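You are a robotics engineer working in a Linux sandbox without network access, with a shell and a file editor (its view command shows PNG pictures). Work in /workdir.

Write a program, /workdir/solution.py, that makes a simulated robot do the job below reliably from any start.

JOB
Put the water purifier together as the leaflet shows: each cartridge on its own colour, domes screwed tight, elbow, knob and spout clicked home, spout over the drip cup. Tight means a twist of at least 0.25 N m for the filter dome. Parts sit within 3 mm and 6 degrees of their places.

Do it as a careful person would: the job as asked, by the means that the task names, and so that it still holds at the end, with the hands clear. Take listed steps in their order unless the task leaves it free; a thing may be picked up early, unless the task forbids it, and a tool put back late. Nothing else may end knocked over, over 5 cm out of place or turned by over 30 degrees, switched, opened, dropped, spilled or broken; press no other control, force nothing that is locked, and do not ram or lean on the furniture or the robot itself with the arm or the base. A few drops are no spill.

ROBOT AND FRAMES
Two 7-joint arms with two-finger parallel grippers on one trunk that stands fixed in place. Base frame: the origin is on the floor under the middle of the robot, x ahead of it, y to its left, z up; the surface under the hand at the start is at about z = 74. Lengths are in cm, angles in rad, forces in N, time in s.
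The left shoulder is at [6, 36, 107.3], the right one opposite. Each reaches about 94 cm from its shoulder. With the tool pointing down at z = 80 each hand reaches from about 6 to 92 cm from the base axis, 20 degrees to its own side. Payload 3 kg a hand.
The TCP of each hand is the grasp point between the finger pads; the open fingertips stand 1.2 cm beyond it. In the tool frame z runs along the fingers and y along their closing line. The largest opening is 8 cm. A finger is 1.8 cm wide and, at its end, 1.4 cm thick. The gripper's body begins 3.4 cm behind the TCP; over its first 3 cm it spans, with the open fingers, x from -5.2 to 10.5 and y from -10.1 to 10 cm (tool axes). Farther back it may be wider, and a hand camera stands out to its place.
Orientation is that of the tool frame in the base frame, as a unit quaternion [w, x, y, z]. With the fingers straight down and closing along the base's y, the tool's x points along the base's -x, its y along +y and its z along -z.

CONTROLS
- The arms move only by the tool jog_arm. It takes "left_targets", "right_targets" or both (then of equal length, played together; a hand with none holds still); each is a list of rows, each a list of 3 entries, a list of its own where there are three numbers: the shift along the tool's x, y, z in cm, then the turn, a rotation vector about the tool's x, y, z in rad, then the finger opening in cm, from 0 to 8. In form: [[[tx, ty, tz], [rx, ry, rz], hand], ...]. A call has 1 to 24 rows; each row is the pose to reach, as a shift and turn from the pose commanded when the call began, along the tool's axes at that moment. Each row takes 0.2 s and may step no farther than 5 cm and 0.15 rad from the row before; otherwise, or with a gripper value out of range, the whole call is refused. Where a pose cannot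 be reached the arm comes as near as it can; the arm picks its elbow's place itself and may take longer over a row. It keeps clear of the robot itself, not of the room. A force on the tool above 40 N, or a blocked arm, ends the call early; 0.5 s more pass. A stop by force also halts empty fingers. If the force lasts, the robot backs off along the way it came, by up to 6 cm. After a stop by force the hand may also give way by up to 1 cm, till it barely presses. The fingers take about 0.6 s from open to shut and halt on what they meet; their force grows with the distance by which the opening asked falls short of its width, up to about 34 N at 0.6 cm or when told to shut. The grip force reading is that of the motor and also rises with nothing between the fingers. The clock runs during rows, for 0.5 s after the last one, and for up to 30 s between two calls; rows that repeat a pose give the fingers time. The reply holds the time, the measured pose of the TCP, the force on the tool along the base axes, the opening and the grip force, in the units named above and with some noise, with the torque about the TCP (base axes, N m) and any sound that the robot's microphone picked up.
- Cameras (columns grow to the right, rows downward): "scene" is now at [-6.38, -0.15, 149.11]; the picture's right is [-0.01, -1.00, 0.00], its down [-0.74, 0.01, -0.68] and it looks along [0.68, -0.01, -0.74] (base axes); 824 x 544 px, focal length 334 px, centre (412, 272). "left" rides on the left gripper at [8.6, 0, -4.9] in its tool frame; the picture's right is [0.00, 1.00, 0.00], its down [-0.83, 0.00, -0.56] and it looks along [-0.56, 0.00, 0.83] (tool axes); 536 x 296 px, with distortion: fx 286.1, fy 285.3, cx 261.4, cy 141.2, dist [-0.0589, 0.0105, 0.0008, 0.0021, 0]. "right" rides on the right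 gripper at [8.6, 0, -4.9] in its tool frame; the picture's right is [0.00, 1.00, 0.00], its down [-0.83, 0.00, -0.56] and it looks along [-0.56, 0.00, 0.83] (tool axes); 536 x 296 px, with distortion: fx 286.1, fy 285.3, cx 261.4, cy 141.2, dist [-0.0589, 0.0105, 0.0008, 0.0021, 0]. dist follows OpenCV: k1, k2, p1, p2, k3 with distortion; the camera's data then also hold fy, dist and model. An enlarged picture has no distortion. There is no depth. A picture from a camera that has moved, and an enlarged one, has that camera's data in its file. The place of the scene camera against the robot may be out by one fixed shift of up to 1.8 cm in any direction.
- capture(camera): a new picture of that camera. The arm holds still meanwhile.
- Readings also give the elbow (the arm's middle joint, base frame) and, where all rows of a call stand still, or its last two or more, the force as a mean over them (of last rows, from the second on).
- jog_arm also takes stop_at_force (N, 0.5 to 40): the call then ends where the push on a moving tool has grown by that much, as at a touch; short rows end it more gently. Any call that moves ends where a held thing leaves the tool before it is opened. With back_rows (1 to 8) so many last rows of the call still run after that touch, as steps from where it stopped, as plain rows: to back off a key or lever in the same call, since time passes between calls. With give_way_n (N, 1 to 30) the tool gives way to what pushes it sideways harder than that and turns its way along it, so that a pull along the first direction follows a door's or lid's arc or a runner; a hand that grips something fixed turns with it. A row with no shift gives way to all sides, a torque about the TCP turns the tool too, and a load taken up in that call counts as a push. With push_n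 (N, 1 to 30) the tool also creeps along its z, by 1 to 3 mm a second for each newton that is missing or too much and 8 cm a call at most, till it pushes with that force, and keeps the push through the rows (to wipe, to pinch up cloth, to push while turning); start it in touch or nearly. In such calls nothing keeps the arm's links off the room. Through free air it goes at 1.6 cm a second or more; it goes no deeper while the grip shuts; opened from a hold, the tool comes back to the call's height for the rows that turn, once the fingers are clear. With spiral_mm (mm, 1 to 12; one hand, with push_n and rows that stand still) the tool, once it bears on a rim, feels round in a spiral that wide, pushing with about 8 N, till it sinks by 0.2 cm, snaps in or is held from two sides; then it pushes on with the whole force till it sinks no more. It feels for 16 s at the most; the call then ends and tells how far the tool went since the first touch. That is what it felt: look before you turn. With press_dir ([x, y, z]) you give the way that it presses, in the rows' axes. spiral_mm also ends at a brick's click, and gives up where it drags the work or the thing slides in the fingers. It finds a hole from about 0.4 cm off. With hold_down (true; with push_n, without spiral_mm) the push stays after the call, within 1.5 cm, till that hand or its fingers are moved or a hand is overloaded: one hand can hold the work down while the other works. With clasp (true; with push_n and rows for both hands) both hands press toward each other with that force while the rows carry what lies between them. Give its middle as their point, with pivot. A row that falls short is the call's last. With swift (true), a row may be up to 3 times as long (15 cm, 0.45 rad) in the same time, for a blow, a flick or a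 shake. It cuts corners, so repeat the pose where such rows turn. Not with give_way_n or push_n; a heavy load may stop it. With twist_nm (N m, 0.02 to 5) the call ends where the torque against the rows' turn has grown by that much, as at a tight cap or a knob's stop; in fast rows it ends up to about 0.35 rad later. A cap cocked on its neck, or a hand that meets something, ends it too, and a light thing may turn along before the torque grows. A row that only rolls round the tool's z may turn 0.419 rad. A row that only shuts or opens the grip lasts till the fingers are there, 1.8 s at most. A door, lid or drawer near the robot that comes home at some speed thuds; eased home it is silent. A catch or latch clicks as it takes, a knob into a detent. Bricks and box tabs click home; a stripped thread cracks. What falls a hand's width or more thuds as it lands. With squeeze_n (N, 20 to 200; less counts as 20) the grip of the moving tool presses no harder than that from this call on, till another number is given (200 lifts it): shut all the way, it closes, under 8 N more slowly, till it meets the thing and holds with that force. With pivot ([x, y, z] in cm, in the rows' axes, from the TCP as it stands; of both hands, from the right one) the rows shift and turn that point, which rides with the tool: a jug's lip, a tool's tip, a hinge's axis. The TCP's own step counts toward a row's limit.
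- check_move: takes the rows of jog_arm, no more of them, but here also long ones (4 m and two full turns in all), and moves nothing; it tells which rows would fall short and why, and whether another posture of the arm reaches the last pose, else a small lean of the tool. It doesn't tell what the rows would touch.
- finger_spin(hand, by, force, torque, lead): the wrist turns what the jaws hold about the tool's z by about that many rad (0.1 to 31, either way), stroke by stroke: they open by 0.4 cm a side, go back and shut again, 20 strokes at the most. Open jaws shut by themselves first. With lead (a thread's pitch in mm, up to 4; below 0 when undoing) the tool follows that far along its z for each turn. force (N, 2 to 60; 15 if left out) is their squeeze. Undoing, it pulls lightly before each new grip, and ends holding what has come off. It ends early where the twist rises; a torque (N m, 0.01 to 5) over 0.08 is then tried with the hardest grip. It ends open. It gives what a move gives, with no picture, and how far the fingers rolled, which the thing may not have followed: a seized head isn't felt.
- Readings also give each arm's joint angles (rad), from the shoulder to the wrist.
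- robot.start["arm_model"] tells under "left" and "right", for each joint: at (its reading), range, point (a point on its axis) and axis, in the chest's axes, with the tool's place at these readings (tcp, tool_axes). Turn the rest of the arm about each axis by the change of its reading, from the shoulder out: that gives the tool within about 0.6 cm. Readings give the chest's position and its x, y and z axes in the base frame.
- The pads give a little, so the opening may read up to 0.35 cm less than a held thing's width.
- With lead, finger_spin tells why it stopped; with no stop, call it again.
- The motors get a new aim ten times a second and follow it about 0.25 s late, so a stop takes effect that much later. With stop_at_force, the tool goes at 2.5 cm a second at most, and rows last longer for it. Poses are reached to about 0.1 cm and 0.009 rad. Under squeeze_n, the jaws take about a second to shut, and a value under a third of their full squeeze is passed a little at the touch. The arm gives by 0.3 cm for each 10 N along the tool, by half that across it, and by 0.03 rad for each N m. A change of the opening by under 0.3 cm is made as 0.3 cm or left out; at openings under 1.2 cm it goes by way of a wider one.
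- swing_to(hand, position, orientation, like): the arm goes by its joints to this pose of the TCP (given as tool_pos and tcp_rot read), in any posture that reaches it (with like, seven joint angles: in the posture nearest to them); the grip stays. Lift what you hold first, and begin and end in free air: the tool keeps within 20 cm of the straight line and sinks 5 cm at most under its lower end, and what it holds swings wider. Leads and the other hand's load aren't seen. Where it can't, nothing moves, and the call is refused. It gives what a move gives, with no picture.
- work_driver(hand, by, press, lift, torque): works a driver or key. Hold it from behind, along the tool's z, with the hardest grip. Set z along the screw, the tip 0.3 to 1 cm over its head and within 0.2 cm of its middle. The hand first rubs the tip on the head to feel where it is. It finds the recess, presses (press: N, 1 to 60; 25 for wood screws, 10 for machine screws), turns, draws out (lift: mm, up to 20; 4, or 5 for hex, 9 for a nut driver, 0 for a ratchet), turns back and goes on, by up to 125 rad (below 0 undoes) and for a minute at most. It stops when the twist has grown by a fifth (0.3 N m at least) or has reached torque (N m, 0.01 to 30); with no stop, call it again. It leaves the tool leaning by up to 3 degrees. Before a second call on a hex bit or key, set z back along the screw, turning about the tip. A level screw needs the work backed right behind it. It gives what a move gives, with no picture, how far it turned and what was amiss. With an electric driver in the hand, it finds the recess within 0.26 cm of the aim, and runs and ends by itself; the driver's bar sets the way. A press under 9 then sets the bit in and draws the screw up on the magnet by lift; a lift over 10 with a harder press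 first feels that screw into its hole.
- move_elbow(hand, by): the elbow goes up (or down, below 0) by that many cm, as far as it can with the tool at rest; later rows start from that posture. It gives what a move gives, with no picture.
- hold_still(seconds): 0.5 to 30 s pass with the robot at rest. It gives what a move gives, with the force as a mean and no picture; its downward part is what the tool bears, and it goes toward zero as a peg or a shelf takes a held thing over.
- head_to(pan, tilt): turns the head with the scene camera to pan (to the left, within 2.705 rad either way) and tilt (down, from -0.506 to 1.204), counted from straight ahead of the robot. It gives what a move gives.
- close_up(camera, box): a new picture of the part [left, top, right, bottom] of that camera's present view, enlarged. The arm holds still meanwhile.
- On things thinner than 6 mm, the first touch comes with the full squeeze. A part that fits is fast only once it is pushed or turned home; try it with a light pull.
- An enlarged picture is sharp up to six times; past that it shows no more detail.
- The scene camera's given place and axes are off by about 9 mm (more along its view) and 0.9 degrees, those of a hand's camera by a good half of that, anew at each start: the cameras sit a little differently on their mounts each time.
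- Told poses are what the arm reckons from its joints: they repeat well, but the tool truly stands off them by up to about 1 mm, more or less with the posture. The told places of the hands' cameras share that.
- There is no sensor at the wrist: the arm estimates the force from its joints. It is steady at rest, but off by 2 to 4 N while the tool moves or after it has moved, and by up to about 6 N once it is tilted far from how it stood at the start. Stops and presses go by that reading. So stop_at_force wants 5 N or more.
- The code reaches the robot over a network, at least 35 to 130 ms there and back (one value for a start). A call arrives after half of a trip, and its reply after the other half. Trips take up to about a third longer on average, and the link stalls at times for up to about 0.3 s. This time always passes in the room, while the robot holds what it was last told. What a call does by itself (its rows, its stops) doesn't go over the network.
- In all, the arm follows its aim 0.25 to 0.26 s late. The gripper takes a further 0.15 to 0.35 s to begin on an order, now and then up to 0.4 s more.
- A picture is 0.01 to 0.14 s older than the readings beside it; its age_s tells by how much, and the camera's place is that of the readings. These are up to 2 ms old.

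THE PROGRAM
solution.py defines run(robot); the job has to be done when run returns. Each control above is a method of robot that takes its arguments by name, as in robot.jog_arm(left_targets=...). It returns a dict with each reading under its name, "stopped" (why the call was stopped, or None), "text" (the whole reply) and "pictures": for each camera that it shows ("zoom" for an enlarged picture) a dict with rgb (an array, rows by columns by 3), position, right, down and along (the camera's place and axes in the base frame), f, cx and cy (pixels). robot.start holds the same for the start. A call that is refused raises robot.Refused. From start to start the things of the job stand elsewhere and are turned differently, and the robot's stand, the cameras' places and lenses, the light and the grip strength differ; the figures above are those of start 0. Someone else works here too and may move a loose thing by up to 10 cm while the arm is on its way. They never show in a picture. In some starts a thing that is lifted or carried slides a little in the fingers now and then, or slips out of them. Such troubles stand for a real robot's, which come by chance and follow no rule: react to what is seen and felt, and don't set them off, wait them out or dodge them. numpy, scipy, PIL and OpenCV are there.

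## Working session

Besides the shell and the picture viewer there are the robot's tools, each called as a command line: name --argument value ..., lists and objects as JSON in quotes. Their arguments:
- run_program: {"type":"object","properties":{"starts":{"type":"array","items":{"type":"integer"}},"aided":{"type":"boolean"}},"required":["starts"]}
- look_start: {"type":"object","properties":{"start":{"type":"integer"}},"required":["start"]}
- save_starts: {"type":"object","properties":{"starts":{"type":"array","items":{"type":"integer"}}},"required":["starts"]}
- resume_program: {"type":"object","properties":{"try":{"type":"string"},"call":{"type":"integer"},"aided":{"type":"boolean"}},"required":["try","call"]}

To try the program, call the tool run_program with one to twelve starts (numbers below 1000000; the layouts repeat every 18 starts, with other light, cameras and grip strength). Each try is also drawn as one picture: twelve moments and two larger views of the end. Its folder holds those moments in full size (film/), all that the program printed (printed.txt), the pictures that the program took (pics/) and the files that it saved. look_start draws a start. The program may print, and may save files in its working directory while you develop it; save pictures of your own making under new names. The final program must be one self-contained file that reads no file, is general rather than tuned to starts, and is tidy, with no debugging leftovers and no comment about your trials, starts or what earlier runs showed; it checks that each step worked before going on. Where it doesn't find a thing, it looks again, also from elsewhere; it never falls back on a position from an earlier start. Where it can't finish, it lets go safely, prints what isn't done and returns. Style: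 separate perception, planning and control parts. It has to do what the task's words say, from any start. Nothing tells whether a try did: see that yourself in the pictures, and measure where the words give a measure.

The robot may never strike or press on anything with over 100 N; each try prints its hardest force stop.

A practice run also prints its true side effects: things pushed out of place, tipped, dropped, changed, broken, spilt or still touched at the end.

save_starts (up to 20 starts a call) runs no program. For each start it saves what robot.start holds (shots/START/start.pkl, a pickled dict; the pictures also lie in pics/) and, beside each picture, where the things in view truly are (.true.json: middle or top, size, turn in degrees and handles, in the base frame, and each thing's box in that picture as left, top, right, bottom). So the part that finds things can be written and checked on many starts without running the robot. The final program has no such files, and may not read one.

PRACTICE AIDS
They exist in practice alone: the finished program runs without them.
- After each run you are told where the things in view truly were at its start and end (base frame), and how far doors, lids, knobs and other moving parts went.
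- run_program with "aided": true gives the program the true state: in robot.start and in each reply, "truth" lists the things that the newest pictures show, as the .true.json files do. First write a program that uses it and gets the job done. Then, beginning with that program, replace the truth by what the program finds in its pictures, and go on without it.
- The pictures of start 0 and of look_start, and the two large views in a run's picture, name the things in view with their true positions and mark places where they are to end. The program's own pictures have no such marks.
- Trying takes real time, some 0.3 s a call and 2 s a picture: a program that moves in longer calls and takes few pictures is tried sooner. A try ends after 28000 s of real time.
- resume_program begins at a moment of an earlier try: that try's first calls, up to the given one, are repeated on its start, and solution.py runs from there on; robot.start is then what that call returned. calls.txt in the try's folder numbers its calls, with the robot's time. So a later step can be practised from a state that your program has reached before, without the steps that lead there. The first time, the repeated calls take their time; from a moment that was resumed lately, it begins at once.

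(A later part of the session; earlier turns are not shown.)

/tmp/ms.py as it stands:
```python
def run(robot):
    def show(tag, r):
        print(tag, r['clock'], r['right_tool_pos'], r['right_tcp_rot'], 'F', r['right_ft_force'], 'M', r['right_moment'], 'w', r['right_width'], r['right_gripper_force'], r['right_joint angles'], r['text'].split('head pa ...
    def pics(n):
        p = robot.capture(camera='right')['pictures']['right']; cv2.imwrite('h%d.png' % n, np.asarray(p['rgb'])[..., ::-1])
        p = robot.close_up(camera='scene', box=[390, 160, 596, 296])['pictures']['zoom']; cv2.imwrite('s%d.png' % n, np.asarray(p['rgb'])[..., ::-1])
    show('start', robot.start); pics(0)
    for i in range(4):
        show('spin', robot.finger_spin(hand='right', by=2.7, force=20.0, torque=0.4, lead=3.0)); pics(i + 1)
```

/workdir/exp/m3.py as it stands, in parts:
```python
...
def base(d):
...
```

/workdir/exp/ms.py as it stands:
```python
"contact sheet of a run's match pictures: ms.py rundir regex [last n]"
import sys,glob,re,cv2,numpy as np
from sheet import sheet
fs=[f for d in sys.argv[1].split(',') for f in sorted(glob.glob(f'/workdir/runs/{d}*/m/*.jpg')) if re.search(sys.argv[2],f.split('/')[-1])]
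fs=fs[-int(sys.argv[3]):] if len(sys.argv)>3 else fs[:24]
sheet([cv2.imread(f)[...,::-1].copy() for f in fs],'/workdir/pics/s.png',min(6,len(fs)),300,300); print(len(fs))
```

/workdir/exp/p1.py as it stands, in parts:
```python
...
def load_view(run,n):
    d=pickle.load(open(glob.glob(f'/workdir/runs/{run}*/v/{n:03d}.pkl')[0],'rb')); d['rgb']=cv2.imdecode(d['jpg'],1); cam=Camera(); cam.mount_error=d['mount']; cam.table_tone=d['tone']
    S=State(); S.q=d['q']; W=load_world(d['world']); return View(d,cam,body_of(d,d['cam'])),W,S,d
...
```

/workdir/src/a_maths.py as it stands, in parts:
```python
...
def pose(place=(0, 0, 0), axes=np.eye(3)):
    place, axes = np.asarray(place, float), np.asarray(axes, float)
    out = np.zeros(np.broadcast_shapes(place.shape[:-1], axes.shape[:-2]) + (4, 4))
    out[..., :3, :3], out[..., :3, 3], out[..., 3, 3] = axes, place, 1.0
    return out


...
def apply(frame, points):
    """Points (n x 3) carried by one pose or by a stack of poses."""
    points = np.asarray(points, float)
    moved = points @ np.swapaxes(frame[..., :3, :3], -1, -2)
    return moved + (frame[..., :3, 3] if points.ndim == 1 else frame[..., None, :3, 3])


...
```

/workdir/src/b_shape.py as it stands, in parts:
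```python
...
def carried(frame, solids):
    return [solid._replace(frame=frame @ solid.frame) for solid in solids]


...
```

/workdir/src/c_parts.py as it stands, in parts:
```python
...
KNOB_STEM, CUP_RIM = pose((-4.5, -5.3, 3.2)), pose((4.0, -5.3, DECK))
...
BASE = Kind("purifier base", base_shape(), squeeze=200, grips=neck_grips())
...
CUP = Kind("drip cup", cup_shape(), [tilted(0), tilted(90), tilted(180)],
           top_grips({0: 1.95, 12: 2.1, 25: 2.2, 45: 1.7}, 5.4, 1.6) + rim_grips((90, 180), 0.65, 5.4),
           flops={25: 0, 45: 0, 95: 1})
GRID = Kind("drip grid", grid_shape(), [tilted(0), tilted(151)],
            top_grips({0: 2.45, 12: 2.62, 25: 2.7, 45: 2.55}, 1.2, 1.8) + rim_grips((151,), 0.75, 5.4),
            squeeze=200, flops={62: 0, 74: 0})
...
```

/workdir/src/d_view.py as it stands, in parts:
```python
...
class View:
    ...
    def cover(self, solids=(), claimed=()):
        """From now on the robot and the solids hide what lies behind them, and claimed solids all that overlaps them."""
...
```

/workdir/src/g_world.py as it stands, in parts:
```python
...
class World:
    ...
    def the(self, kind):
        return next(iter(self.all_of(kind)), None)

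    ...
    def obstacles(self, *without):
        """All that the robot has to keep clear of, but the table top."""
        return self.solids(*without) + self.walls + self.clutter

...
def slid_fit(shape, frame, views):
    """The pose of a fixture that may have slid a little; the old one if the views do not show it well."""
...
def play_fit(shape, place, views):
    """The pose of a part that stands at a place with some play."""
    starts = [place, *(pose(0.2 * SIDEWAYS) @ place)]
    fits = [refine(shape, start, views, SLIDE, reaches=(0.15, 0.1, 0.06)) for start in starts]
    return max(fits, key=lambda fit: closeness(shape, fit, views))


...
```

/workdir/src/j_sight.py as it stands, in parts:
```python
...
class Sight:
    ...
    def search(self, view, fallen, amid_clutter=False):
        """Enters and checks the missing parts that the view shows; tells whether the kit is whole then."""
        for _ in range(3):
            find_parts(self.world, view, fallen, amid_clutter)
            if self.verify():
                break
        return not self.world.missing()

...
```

```bash
cd /workdir && ./exp/t <<'EOF'
from p1 import *
import re
L=open('/workdir/runs/040_start109/log.txt').read().split('\n')
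for i,l in enumerate(L):
    m=re.search(r'seat #(\d+) drip cup.* \[(.*?)\] tilt',l)
    if not m: continue
    v,W,S,d=load_view('040_start109',int(m[1])); hand=d['cam']; tool=d['tool'][hand]; cup=W.the(CUP); base=W.the(BASE); grid=W.the(GRID)
    g=re.search(r'\[(.*?)\] tilt',L[i-1]); c=apply(tool,np.array(eval(g[1]))); G=pose(c-GRID.shape.centre); held=carried(G,GRID.shape.solids)
    B=slid_fit(BASE.shape,base.pose,[v.cover(W.obstacles(base,grid),held)])
    C=play_fit(CUP.shape,B@CUP_RIM,[v.cover(W.obstacles(cup,grid),held)])
    print(m[1],hand,m[2],(B@CUP_RIM)[:2,3].round(2),C[:2,3].round(2))
EOF
```

```text
346 right 46.72, -35.89, 77.7 [ 46.47 -35.44] [ 46.32 -35.35]
348 right 46.53, -35.85, 77.7 [ 46.48 -35.41] [ 46.45 -35.33]
364 right 47.2, -35.85, 77.7 [ 46.39 -35.58] [ 46.2  -35.62]
366 right 47.24, -35.89, 77.7 [ 46.37 -35.58] [ 46.21 -35.66]
382 right 47.45, -35.84, 77.7 [ 46.35 -35.57] [ 46.44 -35.47]
384 right 47.49, -35.89, 77.7 [ 46.34 -35.57] [ 46.48 -35.52]
466 right 46.32, -35.58, 77.7 [ 46.34 -35.58] [ 46.31 -35.6 ]
```

run_program --starts '[109,134,135,136,137,138]' --aided true

```text
start 109: the program ran to its end; ended at 1959 s after 1260 calls; force stops 0; side effects: none; picture: runs/041_start109/film.png
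truly, at the start (base frame, cm): purifier base middle [52.2, -32.4, 77.1], turned -102.0 degrees; sealing ring middle [34.6, -16.5, 75.7], turned -102.0 degrees; sediment cartridge middle [38.4, 1.9, 78.2], turned -177.0 degrees; cartridge stopper middle [23.4, -31.2, 75.3], turned 167.0 degrees; sealing ring middle [33.0, -23.9, 75.7], turned -102.0 degrees; carbon cartridge middle [32.4, -7.2, 78.2], turned 146.0 degrees; cartridge stopper middle [38.5, -30.9, 75.3], turned 67.0 degrees; sealing ring middle [31.4, -31.2, 75.7], turned -102.0 degrees; mineral cartridge middle [41.3, -9.6, 78.2], turned -113.0 degrees; drip cup middle [37.4, -65.7, 74.9], turned -29.0 degrees; filter dome middle [48.8, -68.4, 76.7], turned -121.0 degrees; filter dome middle [39.6, -56.6, 76.7], turned -170.0 degrees; filter dome middle [57.4, -60.1, 76.7], turned -95.0 degrees; hose elbow middle [59.9, 3.1, 75.0], turned 61.0 degrees; curved spout middle [71.6, -2.4, 75.3], turned 173.0 degrees; tap knob middle [22.3, -37.2, 75.0], turned 178.0 degrees
truly, at the end (base frame, cm): purifier base middle [52.2, -32.5, 77.1], turned -102.0 degrees; sediment cartridge middle [58.7, -23.7, 82.8], turned 163.0 degrees; carbon cartridge middle [56.7, -33.4, 82.8], turned 87.0 degrees; mineral cartridge middle [54.6, -43.2, 82.8], turned -174.0 degrees; drip cup middle [46.2, -35.3, 77.7], turned 70.0 degrees; drip grid middle [46.3, -35.3, 79.1], turned 19.0 degrees; filter dome middle [54.7, -43.2, 83.5], turned 125.0 degrees; filter dome middle [58.8, -23.7, 83.5], turned 176.0 degrees; filter dome middle [56.7, -33.5, 83.5], turned 165.0 degrees; hose elbow middle [49.7, -19.3, 79.3], turned -102.0 degrees; curved spout middle [45.4, -39.7, 83.2], turned -102.0 degrees; tap knob middle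 [48.1, -27.0, 78.2], turned -29.0 degrees
Setback: the left hand did not get where it should (stopped in row 9 (left hand): the held thing left the tool; the commanded pose is now the measured one).
Setback: the right hand did not get where it should (stopped in row 5 (right hand): the held thing left the tool; the commanded pose is now the measured one).
Setback: the hose elbow has moved.
Setback: the left hand did not get where it should (stopped in row 4 (left hand): the held thing left the tool; the commanded pose is now the measured one).
Setback: the right hand did not get where it should (stopped in row 7 (right hand): the held thing left the tool; the commanded pose is now the measured one).
The purifier is put together.
5013 s, cpu 307, 416 MB pics 408

start 134: the program ran to its end; ended at 1725 s after 1115 calls; force stops 1, the hardest at 44 N; side effects: none; picture: runs/041_start134/film.png
truly, at the start (base frame, cm): purifier base middle [73.2, 3.8, 77.1], turned -76.0 degrees; sealing ring middle [51.0, 12.5, 75.7], turned -76.0 degrees; sediment cartridge middle [61.5, 22.4, 78.2], turned 112.0 degrees; cartridge stopper middle [56.3, -9.2, 76.1], turned -76.0 degrees; sealing ring middle [52.8, 5.2, 75.7], turned -76.0 degrees; carbon cartridge middle [53.3, 25.8, 78.2], turned -19.0 degrees; cartridge stopper middle [61.7, -8.0, 75.3], turned -166.0 degrees; sealing ring middle [54.5, -2.1, 75.7], turned -76.0 degrees; mineral cartridge middle [51.8, 36.9, 78.2], turned -67.0 degrees; cartridge stopper middle [72.5, -29.5, 75.3], turned 68.0 degrees; drip cup middle [89.6, -14.9, 74.9], turned 38.0 degrees; drip grid middle [60.7, -33.9, 75.1], turned -59.0 degrees; filter dome middle [68.6, -19.3, 80.2], turned -88.0 degrees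; filter dome middle [78.0, -18.2, 80.2], turned -84.0 degrees; filter dome middle [82.3, -29.1, 76.7], turned 144.0 degrees; hose elbow middle [45.1, 19.8, 75.0], turned 86.0 degrees
truly, at the end (base frame, cm): purifier base middle [70.8, 2.9, 77.1], turned -78.0 degrees; sealing ring middle [77.4, -5.9, 77.0], turned -80.0 degrees; sediment cartridge middle [73.3, 13.7, 82.8], turned 82.0 degrees; carbon cartridge middle [75.3, 3.8, 82.8], turned -68.0 degrees; sealing ring middle [73.4, 13.5, 77.0], turned -30.0 degrees; mineral cartridge middle [77.3, -6.0, 82.8], turned -178.0 degrees; drip cup middle [66.5, -2.1, 77.7], turned -27.0 degrees; drip grid middle [66.5, -2.0, 79.1], turned 41.0 degrees; filter dome middle [73.3, 13.6, 83.5], turned 54.0 degrees; filter dome middle [75.3, 3.8, 83.5], turned -119.0 degrees; filter dome middle [77.3, -6.0, 83.5], turned 171.0 degrees; hose elbow middle [63.2, 14.0, 79.3], turned -79.0 degrees; curved spout middle [67.4, -6.5, 83.2], turned -78.0 degrees; tap knob middle [64.8, 6.2, 78.2], turned 18.0 degrees
Setback: the filter dome does not pass over what is under it.
The purifier is put together.
4364 s, cpu 225, 371 MB pics 382

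start 135: the program ran to its end; ended at 1658 s after 1037 calls; force stops 0; side effects: none; picture: runs/041_start135/film.png
truly, at the start (base frame, cm): purifier base middle [65.1, -0.9, 77.1], turned -83.0 degrees; sealing ring middle [46.0, 8.6, 75.7], turned -78.0 degrees; sediment cartridge middle [43.0, 28.1, 78.2], turned -109.0 degrees; cartridge stopper middle [80.4, -34.5, 75.2], turned -154.0 degrees; sealing ring middle [47.5, 1.2, 75.7], turned -78.0 degrees; carbon cartridge middle [46.7, 17.7, 78.2], turned 148.0 degrees; cartridge stopper middle [43.2, -13.2, 75.3], turned -49.0 degrees; sealing ring middle [49.1, -6.1, 75.7], turned -78.0 degrees; mineral cartridge middle [56.5, 31.3, 78.2], turned -78.0 degrees; cartridge stopper middle [47.4, -22.3, 75.3], turned 122.0 degrees; drip cup middle [50.0, -39.4, 74.9], turned 89.0 degrees; drip grid middle [57.9, -37.2, 75.1], turned -78.0 degrees; filter dome middle [67.0, -27.4, 76.7], turned 119.0 degrees; filter dome middle [78.6, -25.7, 76.7], turned -171.0 degrees; filter dome middle [91.1, -23.9, 76.7], turned 153.0 degrees; hose elbow middle [81.2, -6.0, 75.0], turned 86.0 degrees
truly, at the end (base frame, cm): purifier base middle [65.0, -0.9, 77.1], turned -82.0 degrees; sediment cartridge middle [68.3, 9.6, 82.8], turned -166.0 degrees; carbon cartridge middle [69.5, -0.3, 82.8], turned 93.0 degrees; mineral cartridge middle [70.8, -10.2, 82.8], turned -174.0 degrees; drip cup middle [60.4, -5.6, 77.7], turned -156.0 degrees; drip grid middle [60.3, -5.6, 79.1], turned 22.0 degrees; filter dome middle [69.6, -0.3, 83.5], turned -44.0 degrees; filter dome middle [68.3, 9.6, 83.5], turned 150.0 degrees; filter dome middle [70.9, -10.2, 83.5], turned -98.0 degrees; hose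 elbow middle [58.3, 10.7, 79.3], turned -82.0 degrees; curved spout middle [61.0, -10.0, 83.2], turned -83.0 degrees; tap knob middle [59.3, 2.9, 78.2], turned -179.0 degrees
Setback: the filter dome has moved.
The purifier is put together.
4265 s, cpu 259, 408 MB pics 355

start 136: the program ran to its end; ended at 1587 s after 1012 calls; force stops 0; side effects: none; picture: runs/041_start136/film.png
truly, at the start (base frame, cm): purifier base middle [59.5, -18.9, 77.1], turned -90.0 degrees; sealing ring middle [37.3, -4.0, 75.7], turned -89.0 degrees; sediment cartridge middle [35.6, 3.5, 78.2], turned -80.0 degrees; cartridge stopper middle [30.4, -23.6, 75.3], turned -119.0 degrees; sealing ring middle [37.4, -11.5, 75.7], turned -89.0 degrees; carbon cartridge middle [45.6, 4.3, 78.2], turned -43.0 degrees; cartridge stopper middle [39.2, -42.7, 75.9], turned 92.0 degrees; sealing ring middle [37.5, -19.0, 75.7], turned -89.0 degrees; mineral cartridge middle [33.7, 14.9, 78.2], turned 78.0 degrees; cartridge stopper middle [28.4, -38.9, 75.3], turned 35.0 degrees; drip cup middle [49.1, -51.8, 74.9], turned 70.0 degrees; drip grid middle [60.3, -40.5, 75.1], turned 135.0 degrees; filter dome middle [49.0, -42.7, 76.7], turned 82.0 degrees; filter dome middle [62.2, -51.6, 76.7], turned -54.0 degrees; filter dome middle [75.8, -43.3, 76.7], turned -21.0 degrees; hose elbow middle [68.2, 14.4, 75.0], turned 69.0 degrees
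truly, at the end (base frame, cm): purifier base middle [59.4, -18.8, 77.1], turned -90.0 degrees; sealing ring middle [63.9, -8.9, 77.0], turned -131.0 degrees; sediment cartridge middle [63.8, -8.8, 82.8], turned -125.0 degrees; sealing ring middle [64.0, -18.9, 77.0], turned -147.0 degrees; carbon cartridge middle [64.0, -18.9, 82.8], turned -104.0 degrees; sealing ring middle [64.0, -28.9, 77.0], turned -147.0 degrees; mineral cartridge middle [64.0, -28.8, 82.8], turned -9.0 degrees; drip cup middle [54.1, -22.8, 77.7], turned 176.0 degrees; drip grid middle [54.1, -22.7, 79.1], turned 61.0 degrees; filter dome middle [63.9, -8.8, 83.5], turned -79.0 degrees; filter dome middle [64.0, -28.8, 83.5], turned 154.0 degrees; filter dome middle [64.0, -18.8, 83.5], turned 170.0 degrees; hose elbow middle [54.1, -6.5, 79.3], turned -89.0 degrees; curved spout middle [54.3, -27.3, 83.2], turned -90.0 degrees; tap knob middle [54.1, -14.4, 78.2], turned -103.0 degrees
The purifier is put together.
4171 s, cpu 267, 409 MB pics 352

start 137: the program ran to its end; ended at 1369 s after 921 calls; force stops 0; side effects: none; picture: runs/041_start137/film.png
truly, at the start (base frame, cm): purifier base middle [72.8, -22.3, 77.1], turned -100.0 degrees; sealing ring middle [57.2, -4.1, 75.7], turned -96.0 degrees; sediment cartridge middle [66.1, 16.2, 78.2], turned 61.0 degrees; cartridge stopper middle [52.7, -40.8, 75.8], turned 17.0 degrees; sealing ring middle [56.4, -11.6, 75.7], turned -96.0 degrees; carbon cartridge middle [72.8, -3.0, 78.2], turned 82.0 degrees; cartridge stopper middle [48.3, -9.6, 75.3], turned 44.0 degrees; sealing ring middle [55.7, -19.1, 75.7], turned -96.0 degrees; mineral cartridge middle [55.9, 4.2, 78.2], turned 1.0 degrees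; cartridge stopper middle [75.4, -55.0, 75.3], turned 140.0 degrees; drip cup middle [48.4, -51.8, 74.9], turned -156.0 degrees; drip grid middle [68.7, -50.5, 75.1], turned -30.0 degrees; filter dome middle [67.7, -42.0, 80.2], turned -100.0 degrees; filter dome middle [90.6, -52.2, 76.7], turned 8.0 degrees; filter dome middle [79.5, -47.8, 80.2], turned -123.0 degrees; hose elbow middle [75.7, 11.9, 75.0], turned 83.0 degrees
truly, at the end (base frame, cm): purifier base middle [72.7, -22.3, 77.1], turned -100.0 degrees; sealing ring middle [77.3, -23.2, 77.0], turned -131.0 degrees; sediment cartridge middle [79.0, -13.3, 82.8], turned 27.0 degrees; sealing ring middle [78.9, -13.3, 77.0], turned -168.0 degrees; carbon cartridge middle [77.1, -23.1, 82.8], turned 70.0 degrees; cartridge stopper middle [79.0, -13.3, 87.4], turned 137.0 degrees; sealing ring middle [75.5, -32.9, 77.0], turned -138.0 degrees; mineral cartridge middle [75.5, -32.9, 82.8], turned -71.0 degrees; drip cup middle [66.9, -25.3, 77.7], turned -64.0 degrees; drip grid middle [66.9, -25.4, 79.1], turned 19.0 degrees; filter dome middle [79.0, -13.3, 83.5], turned -79.0 degrees; filter dome middle [75.5, -33.0, 83.5], turned -93.0 degrees; filter dome middle [77.2, -23.1, 83.5], turned -118.0 degrees; hose elbow middle [69.8, -9.2, 79.3], turned -101.0 degrees; curved spout middle [66.1, -29.8, 83.2], turned -100.0 degrees; tap knob middle [68.4, -17.0, 78.2], turned -42.0 degrees
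The purifier is put together.
3555 s, cpu 169, 356 MB pics 320

start 138: the program ran to its end; ended at 1663 s after 1070 calls; force stops 0; side effects: none; picture: runs/041_start138/film.png
truly, at the start (base frame, cm): purifier base middle [59.7, -3.1, 77.1], turned -75.0 degrees; sealing ring middle [40.2, 5.2, 75.7], turned -77.0 degrees; sediment cartridge middle [45.7, 18.8, 78.2], turned 47.0 degrees; cartridge stopper middle [35.5, -1.0, 75.3], turned -77.0 degrees; sealing ring middle [41.9, -2.1, 75.7], turned -77.0 degrees; carbon cartridge middle [38.6, 26.0, 78.2], turned -137.0 degrees; cartridge stopper middle [38.8, -19.0, 75.2], turned 33.0 degrees; sealing ring middle [43.7, -9.4, 75.7], turned -77.0 degrees; mineral cartridge middle [35.5, -6.8, 78.2], turned -67.0 degrees; cartridge stopper middle [75.6, -35.7, 75.3], turned 134.0 degrees; drip cup middle [64.6, -32.6, 74.9], turned -156.0 degrees; drip grid middle [57.8, -40.4, 75.1], turned 103.0 degrees; filter dome middle [63.7, -24.1, 80.2], turned -104.0 degrees; filter dome middle [73.0, -25.9, 76.7], turned 9.0 degrees; filter dome middle [82.8, -24.7, 76.7], turned -155.0 degrees; hose elbow middle [32.8, 14.2, 75.0], turned 56.0 degrees
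truly, at the end (base frame, cm): purifier base middle [59.6, -3.1, 77.1], turned -75.0 degrees; sediment cartridge middle [61.4, 7.8, 82.8], turned 46.0 degrees; carbon cartridge middle [64.0, -1.9, 82.8], turned 101.0 degrees; mineral cartridge middle [66.5, -11.6, 82.8], turned -75.0 degrees; drip cup middle [55.5, -8.2, 77.7], turned 75.0 degrees; drip grid middle [55.5, -8.1, 79.1], turned -150.0 degrees; filter dome middle [61.4, 7.7, 83.5], turned -82.0 degrees; filter dome middle [64.0, -1.9, 83.5], turned -16.0 degrees; filter dome middle [66.6, -11.6, 83.5], turned 33.0 degrees; hose elbow middle [51.3, 7.5, 79.3], turned -75.0 degrees; curved spout middle [56.8, -12.6, 83.2], turned -76.0 degrees; tap knob middle [53.4, -0.1, 78.2], turned -175.0 degrees
Setback: the right hand did not get where it should (stopped in row 5 (right hand): the held thing left the tool; the commanded pose is now the measured one).
Setback: the left hand did not get where it should (stopped in row 12 (left hand): the held thing left the tool; the commanded pose is now the measured one).
The purifier is put together.
4308 s, cpu 276, 429 MB pics 357
```

```bash
cd /workdir; n=$(grep -n SETBACK runs/041_start134/log.txt | head -1 | cut -d: -f1); sed -n "$((n-22)),$((n+12))p" runs/041_start134/log.txt | cut -c1-230; grep -n "40 N\|above 40\|too\b" runs/041_start134/log.txt | cut -c1-330 | head
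```

```text
2197 check #224 filter dome 0.39 sh0.85 sn0.78 e6455686 [73.34, 13.64, 83.52] tilt 0 moved [-0.01, -0.03, 0.03, -0.05, -0.02, 0.0]
2205     jog_a l 6  [53.62, 34.56, 94.57] F [0.1, 1.8, 0.7] w 7.38 M -0.02 
2209     jog_a l 5  [39.69, 20.54, 94.57] F [-0.1, 4.1, -1.4] w 7.38 M 0.0 
2210 inspect #226 filter dome 0.50 sh1.00 sn0.78 e8777779 [44.29, 29.97, 80.21] tilt 0 
2214 PLAN filter dome | filter dome 2.1 left grip 0 lean 0 carry goal clock 923.6
2218     jog_a l 3  [44.32, 30.02, 94.46] F [-0.8, 1.8, -0.3] w 7.38 M -0.03 
2219 glance #228 filter dome 0.64 sh1.00 sn0.81 e8895989 [44.3, 29.99, 80.18] tilt 0 moved [0.01, 0.02, -0.04, 0.16, 0.03, -0.0]
2222     jog_a l 5  [44.3, 29.95, 88.01] F [-1.4, 3.1, 2.3] w 7.38 M 0.02 
2222 glance #229 filter dome 0.41 sh1.00 sn0.81 e6655579 [44.27, 30.0, 80.19] tilt 0 moved [-0.02, 0.03, -0.03, 0.13, 0.05, 0.0]
2225     jog_a l 8 {'stop_at_force': 8.0} [44.34, 29.93, 85.15] F [-1.7, 2.8, 1.4] w 7.38 M 0.02 
2229     jog_a l 2 {'squeeze_n': 200} [44.32, 29.94, 85.15] F [-1.2, 3.0, 0.9] w 5.25 M 0.0 
2232     jog_a l 3  [44.31, 29.93, 86.6] F [-0.9, 2.5, -1.4] w 5.25 M 0.01 
2237     jog_a l 8  [44.24, 30.02, 104.27] F [-1.0, 2.5, -0.1] w 5.13 M -0.05 
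2238 in hand #230 filter dome 0.19 sh0.84 sn0.43 e3222467 [0.02, -0.01, 4.9] tilt 180 moved [0.02, -0.01, 0.0, 0.32, 0.1, -0.0]
2248     jog_a l 12  [75.41, 3.99, 104.39] F [-0.3, 2.3, -1.9] w 5.13 M -0.09 
2249 glance #232 purifier base 0.31 sh0.33 sn0.88 e9799079 [70.97, 2.95, 77.07] tilt 0 moved [0.03, -0.03, -0.02, -0.02, -0.02, -0.01]
2252     jog_a l 3  [75.34, 3.9, 101.48] F [-1.3, 1.4, -0.7] w 5.13 M -0.05 
2253 in hand #233 filter dome 0.19 sh0.85 sn0.42 e4313367 [-0.0, -0.01, 4.89] tilt 179 moved [-0.02, 0.01, -0.01, -0.28, -0.75, -0.0]
2254 seat #234 purifier base 0.29 sh0.25 sn0.88 e9099089 [70.97, 2.94, 77.09] tilt 0 moved [0.03, -0.04, 0.0, -0.0, -0.0, -0.01]
2257     jog_a l 1  [75.4, 3.74, 100.83] F [-1.2, 1.8, -1.8] w 5.13 M -0.09 
2267     jog_a l 22 {'stop_at_force': 8.0} [75.49, 3.78, 92.22] F [-0.5, 2.2, -0.7] w 5.13 M -0.07 
2273     jog_a l 4 {'stop_at_force': 8.0} [75.39, 3.76, 91.43] F [-0.9, 3.2, 0.3] w 5.13 M 0.01 stopped in row 4 (left hand): the force on the tool changed by as much as was asked; the commanded pose now lies on the row's line, as
2273 SETBACK the filter dome does not pass over what is under it
2278     jog_a l 2  [75.39, 3.76, 91.43] F [-3.6, 2.4, 0.8] w 5.13 M 0.04 
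2283     jog_a l 3  [75.42, 3.8, 92.96] F [0.0, 2.4, -1.6] w 5.13 M 0.03 
2287     jog_a l 5  [75.36, 3.83, 104.27] F [-0.3, 3.6, -2.0] w 5.13 M -0.13 
2293     jog_a l 11  [51.13, 35.88, 104.24] F [-0.6, 2.6, -1.9] w 5.13 M -0.03 
2300     jog_a l 14  [51.22, 35.88, 87.15] F [-2.3, 2.2, 11.7] w 5.13 M -0.01 
2301 in hand #235 filter dome 0.23 sh0.85 sn0.32 e4303479 [0.03, -0.02, 4.89] tilt 179 moved [0.03, -0.01, 0.0, 0.23, 0.21, 0.0]
2304     jog_a l 2  [51.24, 35.83, 86.78] F [-2.3, 3.0, 26.3] w 5.16 M 0.01 
2307     jog_a l 2  [51.33, 35.83, 86.55] F [-1.5, 2.7, -1.6] w 5.16 M 0.03 stops so far: 1, the hardest at 44 N stopped in row 2 (left hand): the force on the tool passed its limit at 44 N (the readings are from after the stop); 
2310     jog_a l 3  [51.31, 35.85, 88.15] F [1.1, 2.2, -2.0] w 5.16 M -0.12 stops so far: 1, the hardest at 44 N
2314     jog_a l 7  [51.28, 35.94, 104.38] F [-0.9, 3.6, -1.5] w 5.16 M -0.02 stops so far: 1, the hardest at 44 N
2316     jog_a l 1  [51.28, 35.92, 104.35] F [-1.1, 3.9, -1.1] w 5.16 M -0.03 stops so far: 1, the hardest at 44 N
2318     jog_a l 1  [51.28, 35.92, 104.35] F [-1.0, 3.8, -1.1] w 5.16 M -0.04 stops so far: 1, the hardest at 44 N
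```

View /workdir/runs/041_start134/film.png

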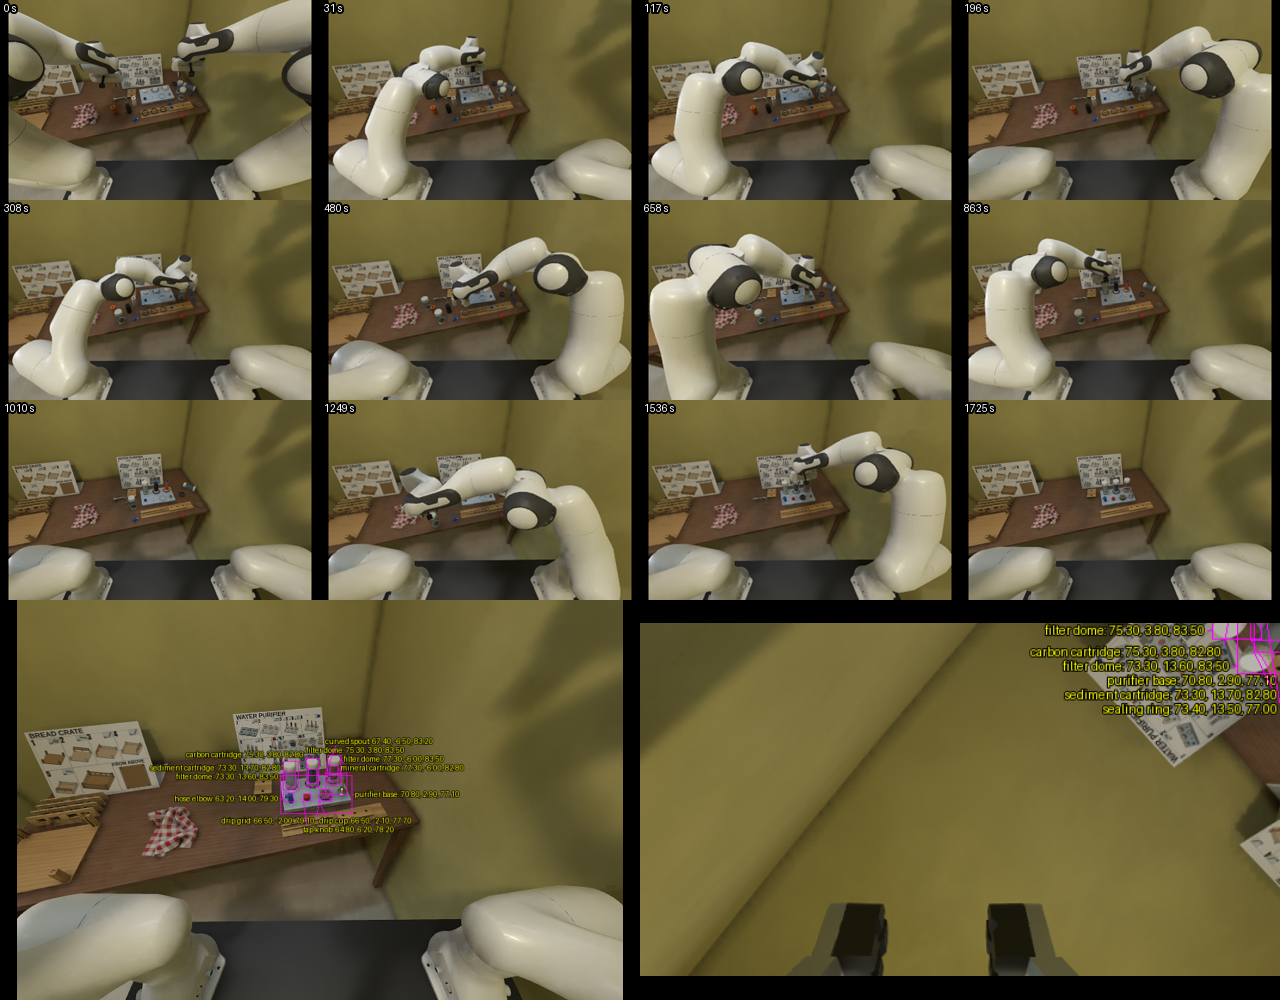

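```bash
cd /workdir && grep -n "def held_fit" -A16 src/g_world.py; cd exp && python3 ms.py 041_start134 'inhand.*dome' 24 | tail -2; cat ih.py | head -40
```

```text
329:def held_fit(shape, frame, view):
330-    """The match of a part between the pads, which let it shift along them and turn about their closing line."""
331-    spread = np.array([0.12, 0.04, 0.12, 0.015, 0.04, 0.015])
332-    slides = [(x, 0, z, 0, tip, 0) for x in np.arange(-1, 1.1, 0.25) for z in np.arange(-0.5, 1.3, 0.25)
333-              for tip in np.arange(-0.3, 0.31, 0.05)]
334-    return wary_fit(shape, frame, nudged(frame, np.array(slides), np.zeros(3)), [view], spread, spread * (2, 1, 2, 1, 5, 1))
335-
336-
337-def seated_fit(shape, place, views):
338-    """The match of a part that should sit at a place, but may stand higher, beside it or askew."""
339-    shifts = np.vstack([flat_grid((-1.2, -1.2), (1.2, 1.2), 0.3, z).reshape(-1, 3) for z in np.arange(0, 2, 0.3)])
340-    sway = min(0.2, 0.6 / shape.size)
341-    askew = best_fit(shape, pose(shifts) @ place, views, (0.25, 0.25, 0.25, sway, sway, sway)).pose
342-    return wary_fit(shape, place, np.array([askew]), views, np.repeat([0.12, 0.02], 3), np.repeat([0.6, sway], 3))
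343-
344-
345-def slid_fit(shape, frame, views):
24
"benchmark of held_fit on the saved in-hand views: ih.py variant[,variant] [kind regex]"
from t2 import *
import re
def cases():
    out=[]
    for f in sorted(glob.glob('/workdir/runs/03[4-9]_start*/log.txt')):
        run=f.split('/')[-2]; cur=None
        for l in open(f):
            if m:=re.search(r'PLAN .* \| (.*?) [\d.]+ (left|right) grip (\d+) .* (carry|goal|\()',l): cur=(KINDS[m[1]],int(m[3])); k=0
            if 'SETBACK' in l: cur=None
            if (m:=re.search(r'in hand #(\d+) .* (\[.*?\]) tilt (\d+) moved',l)) and cur and cur[1]<len(cur[0].grips):
                T=inverse(cur[0].grips[cur[1]].frame); k+=1
                if k<=2 and norm(apply(T,cur[0].shape.centre)-eval(m[2]))<1: out.append((run,int(m[1]),*cur))
    return out
def make(los,spreadk=5):
    def fit(shape, frame, view):
        spread = np.array([0.12, 0.04, 0.12, 0.015, 0.04, 0.015]); views=[view]
        slides = [(x, 0, z, 0, tip, 0) for x in np.arange(-1, 1.1, 0.25) for z in np.arange(-0.5, 1.3, 0.25) for tip in np.arange(-0.3, 0.31, 0.05)]
        guesses=nudged(frame, np.array(slides), np.zeros(3)); widest=spread*(spreadk,1,spreadk,1,5,1); expected=frame
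        starts = distinct(shape, guesses, scores(shape, guesses, views, 0.15)[0], 8, 0.3)
        fits = [refine(shape, expected, views, spread)] + [refine(shape, start, views, widest, expected) for start in (expected, *starts)]
        ray=unit(apply(frame,shape.centre)-view.eye); offs=[misplacement(shape, fit, expected) for fit in fits]
        worths = [closeness(shape, fit, views) - 0.06 * norm(o * (1, 1, 1, 5, 5, 5))-los*abs(o[:3]@ray) for fit,o in zip(fits,offs)]
        worths[0] += 0.07
        return judged(shape, fits[np.argmax(worths)], views)
    return fit
V=dict(cur=held_fit,l2=make(.2),l4=make(.4),s2=make(0,2),s2l2=make(.2,2))
if __name__=='__main__':
    C=[c for c in cases() if re.search(sys.argv[2] if len(sys.argv)>2 else '',c[2].name)]; rng=np.random.default_rng(0); R={}
    by={}
    for c in C: by.setdefault((c[2].name.split()[-1],c[3]),[]).append(c)
    for (name,gi),cs in sorted(by.items()):
        for run,n,kind,gi in cs[-8:]:
            v=inhand(run,n); T=inverse(kind.grips[gi].frame); sh=kind.shape
            d=pickle.load(open(f'/workdir/runs/{run}/v/{n:03d}.pkl','rb')); down=-d['tool'][d['cam']][2,:3]*(1,0,1)
            E=nudged(T,-np.r_[down*rng.uniform(.2,.6),0,rng.normal()*.07,0],np.zeros(3))
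            for k in sys.argv[1].split(','):
                for tag,e in (('still',T),('slid',E)):
                    o=misplacement(sh,V[k](sh,e,v).pose,T); R.setdefault((name,tag,k),[]).append((norm(o[:3]),57*norm(o[3:]),gi))
    for key,r in sorted(R.items()):
```

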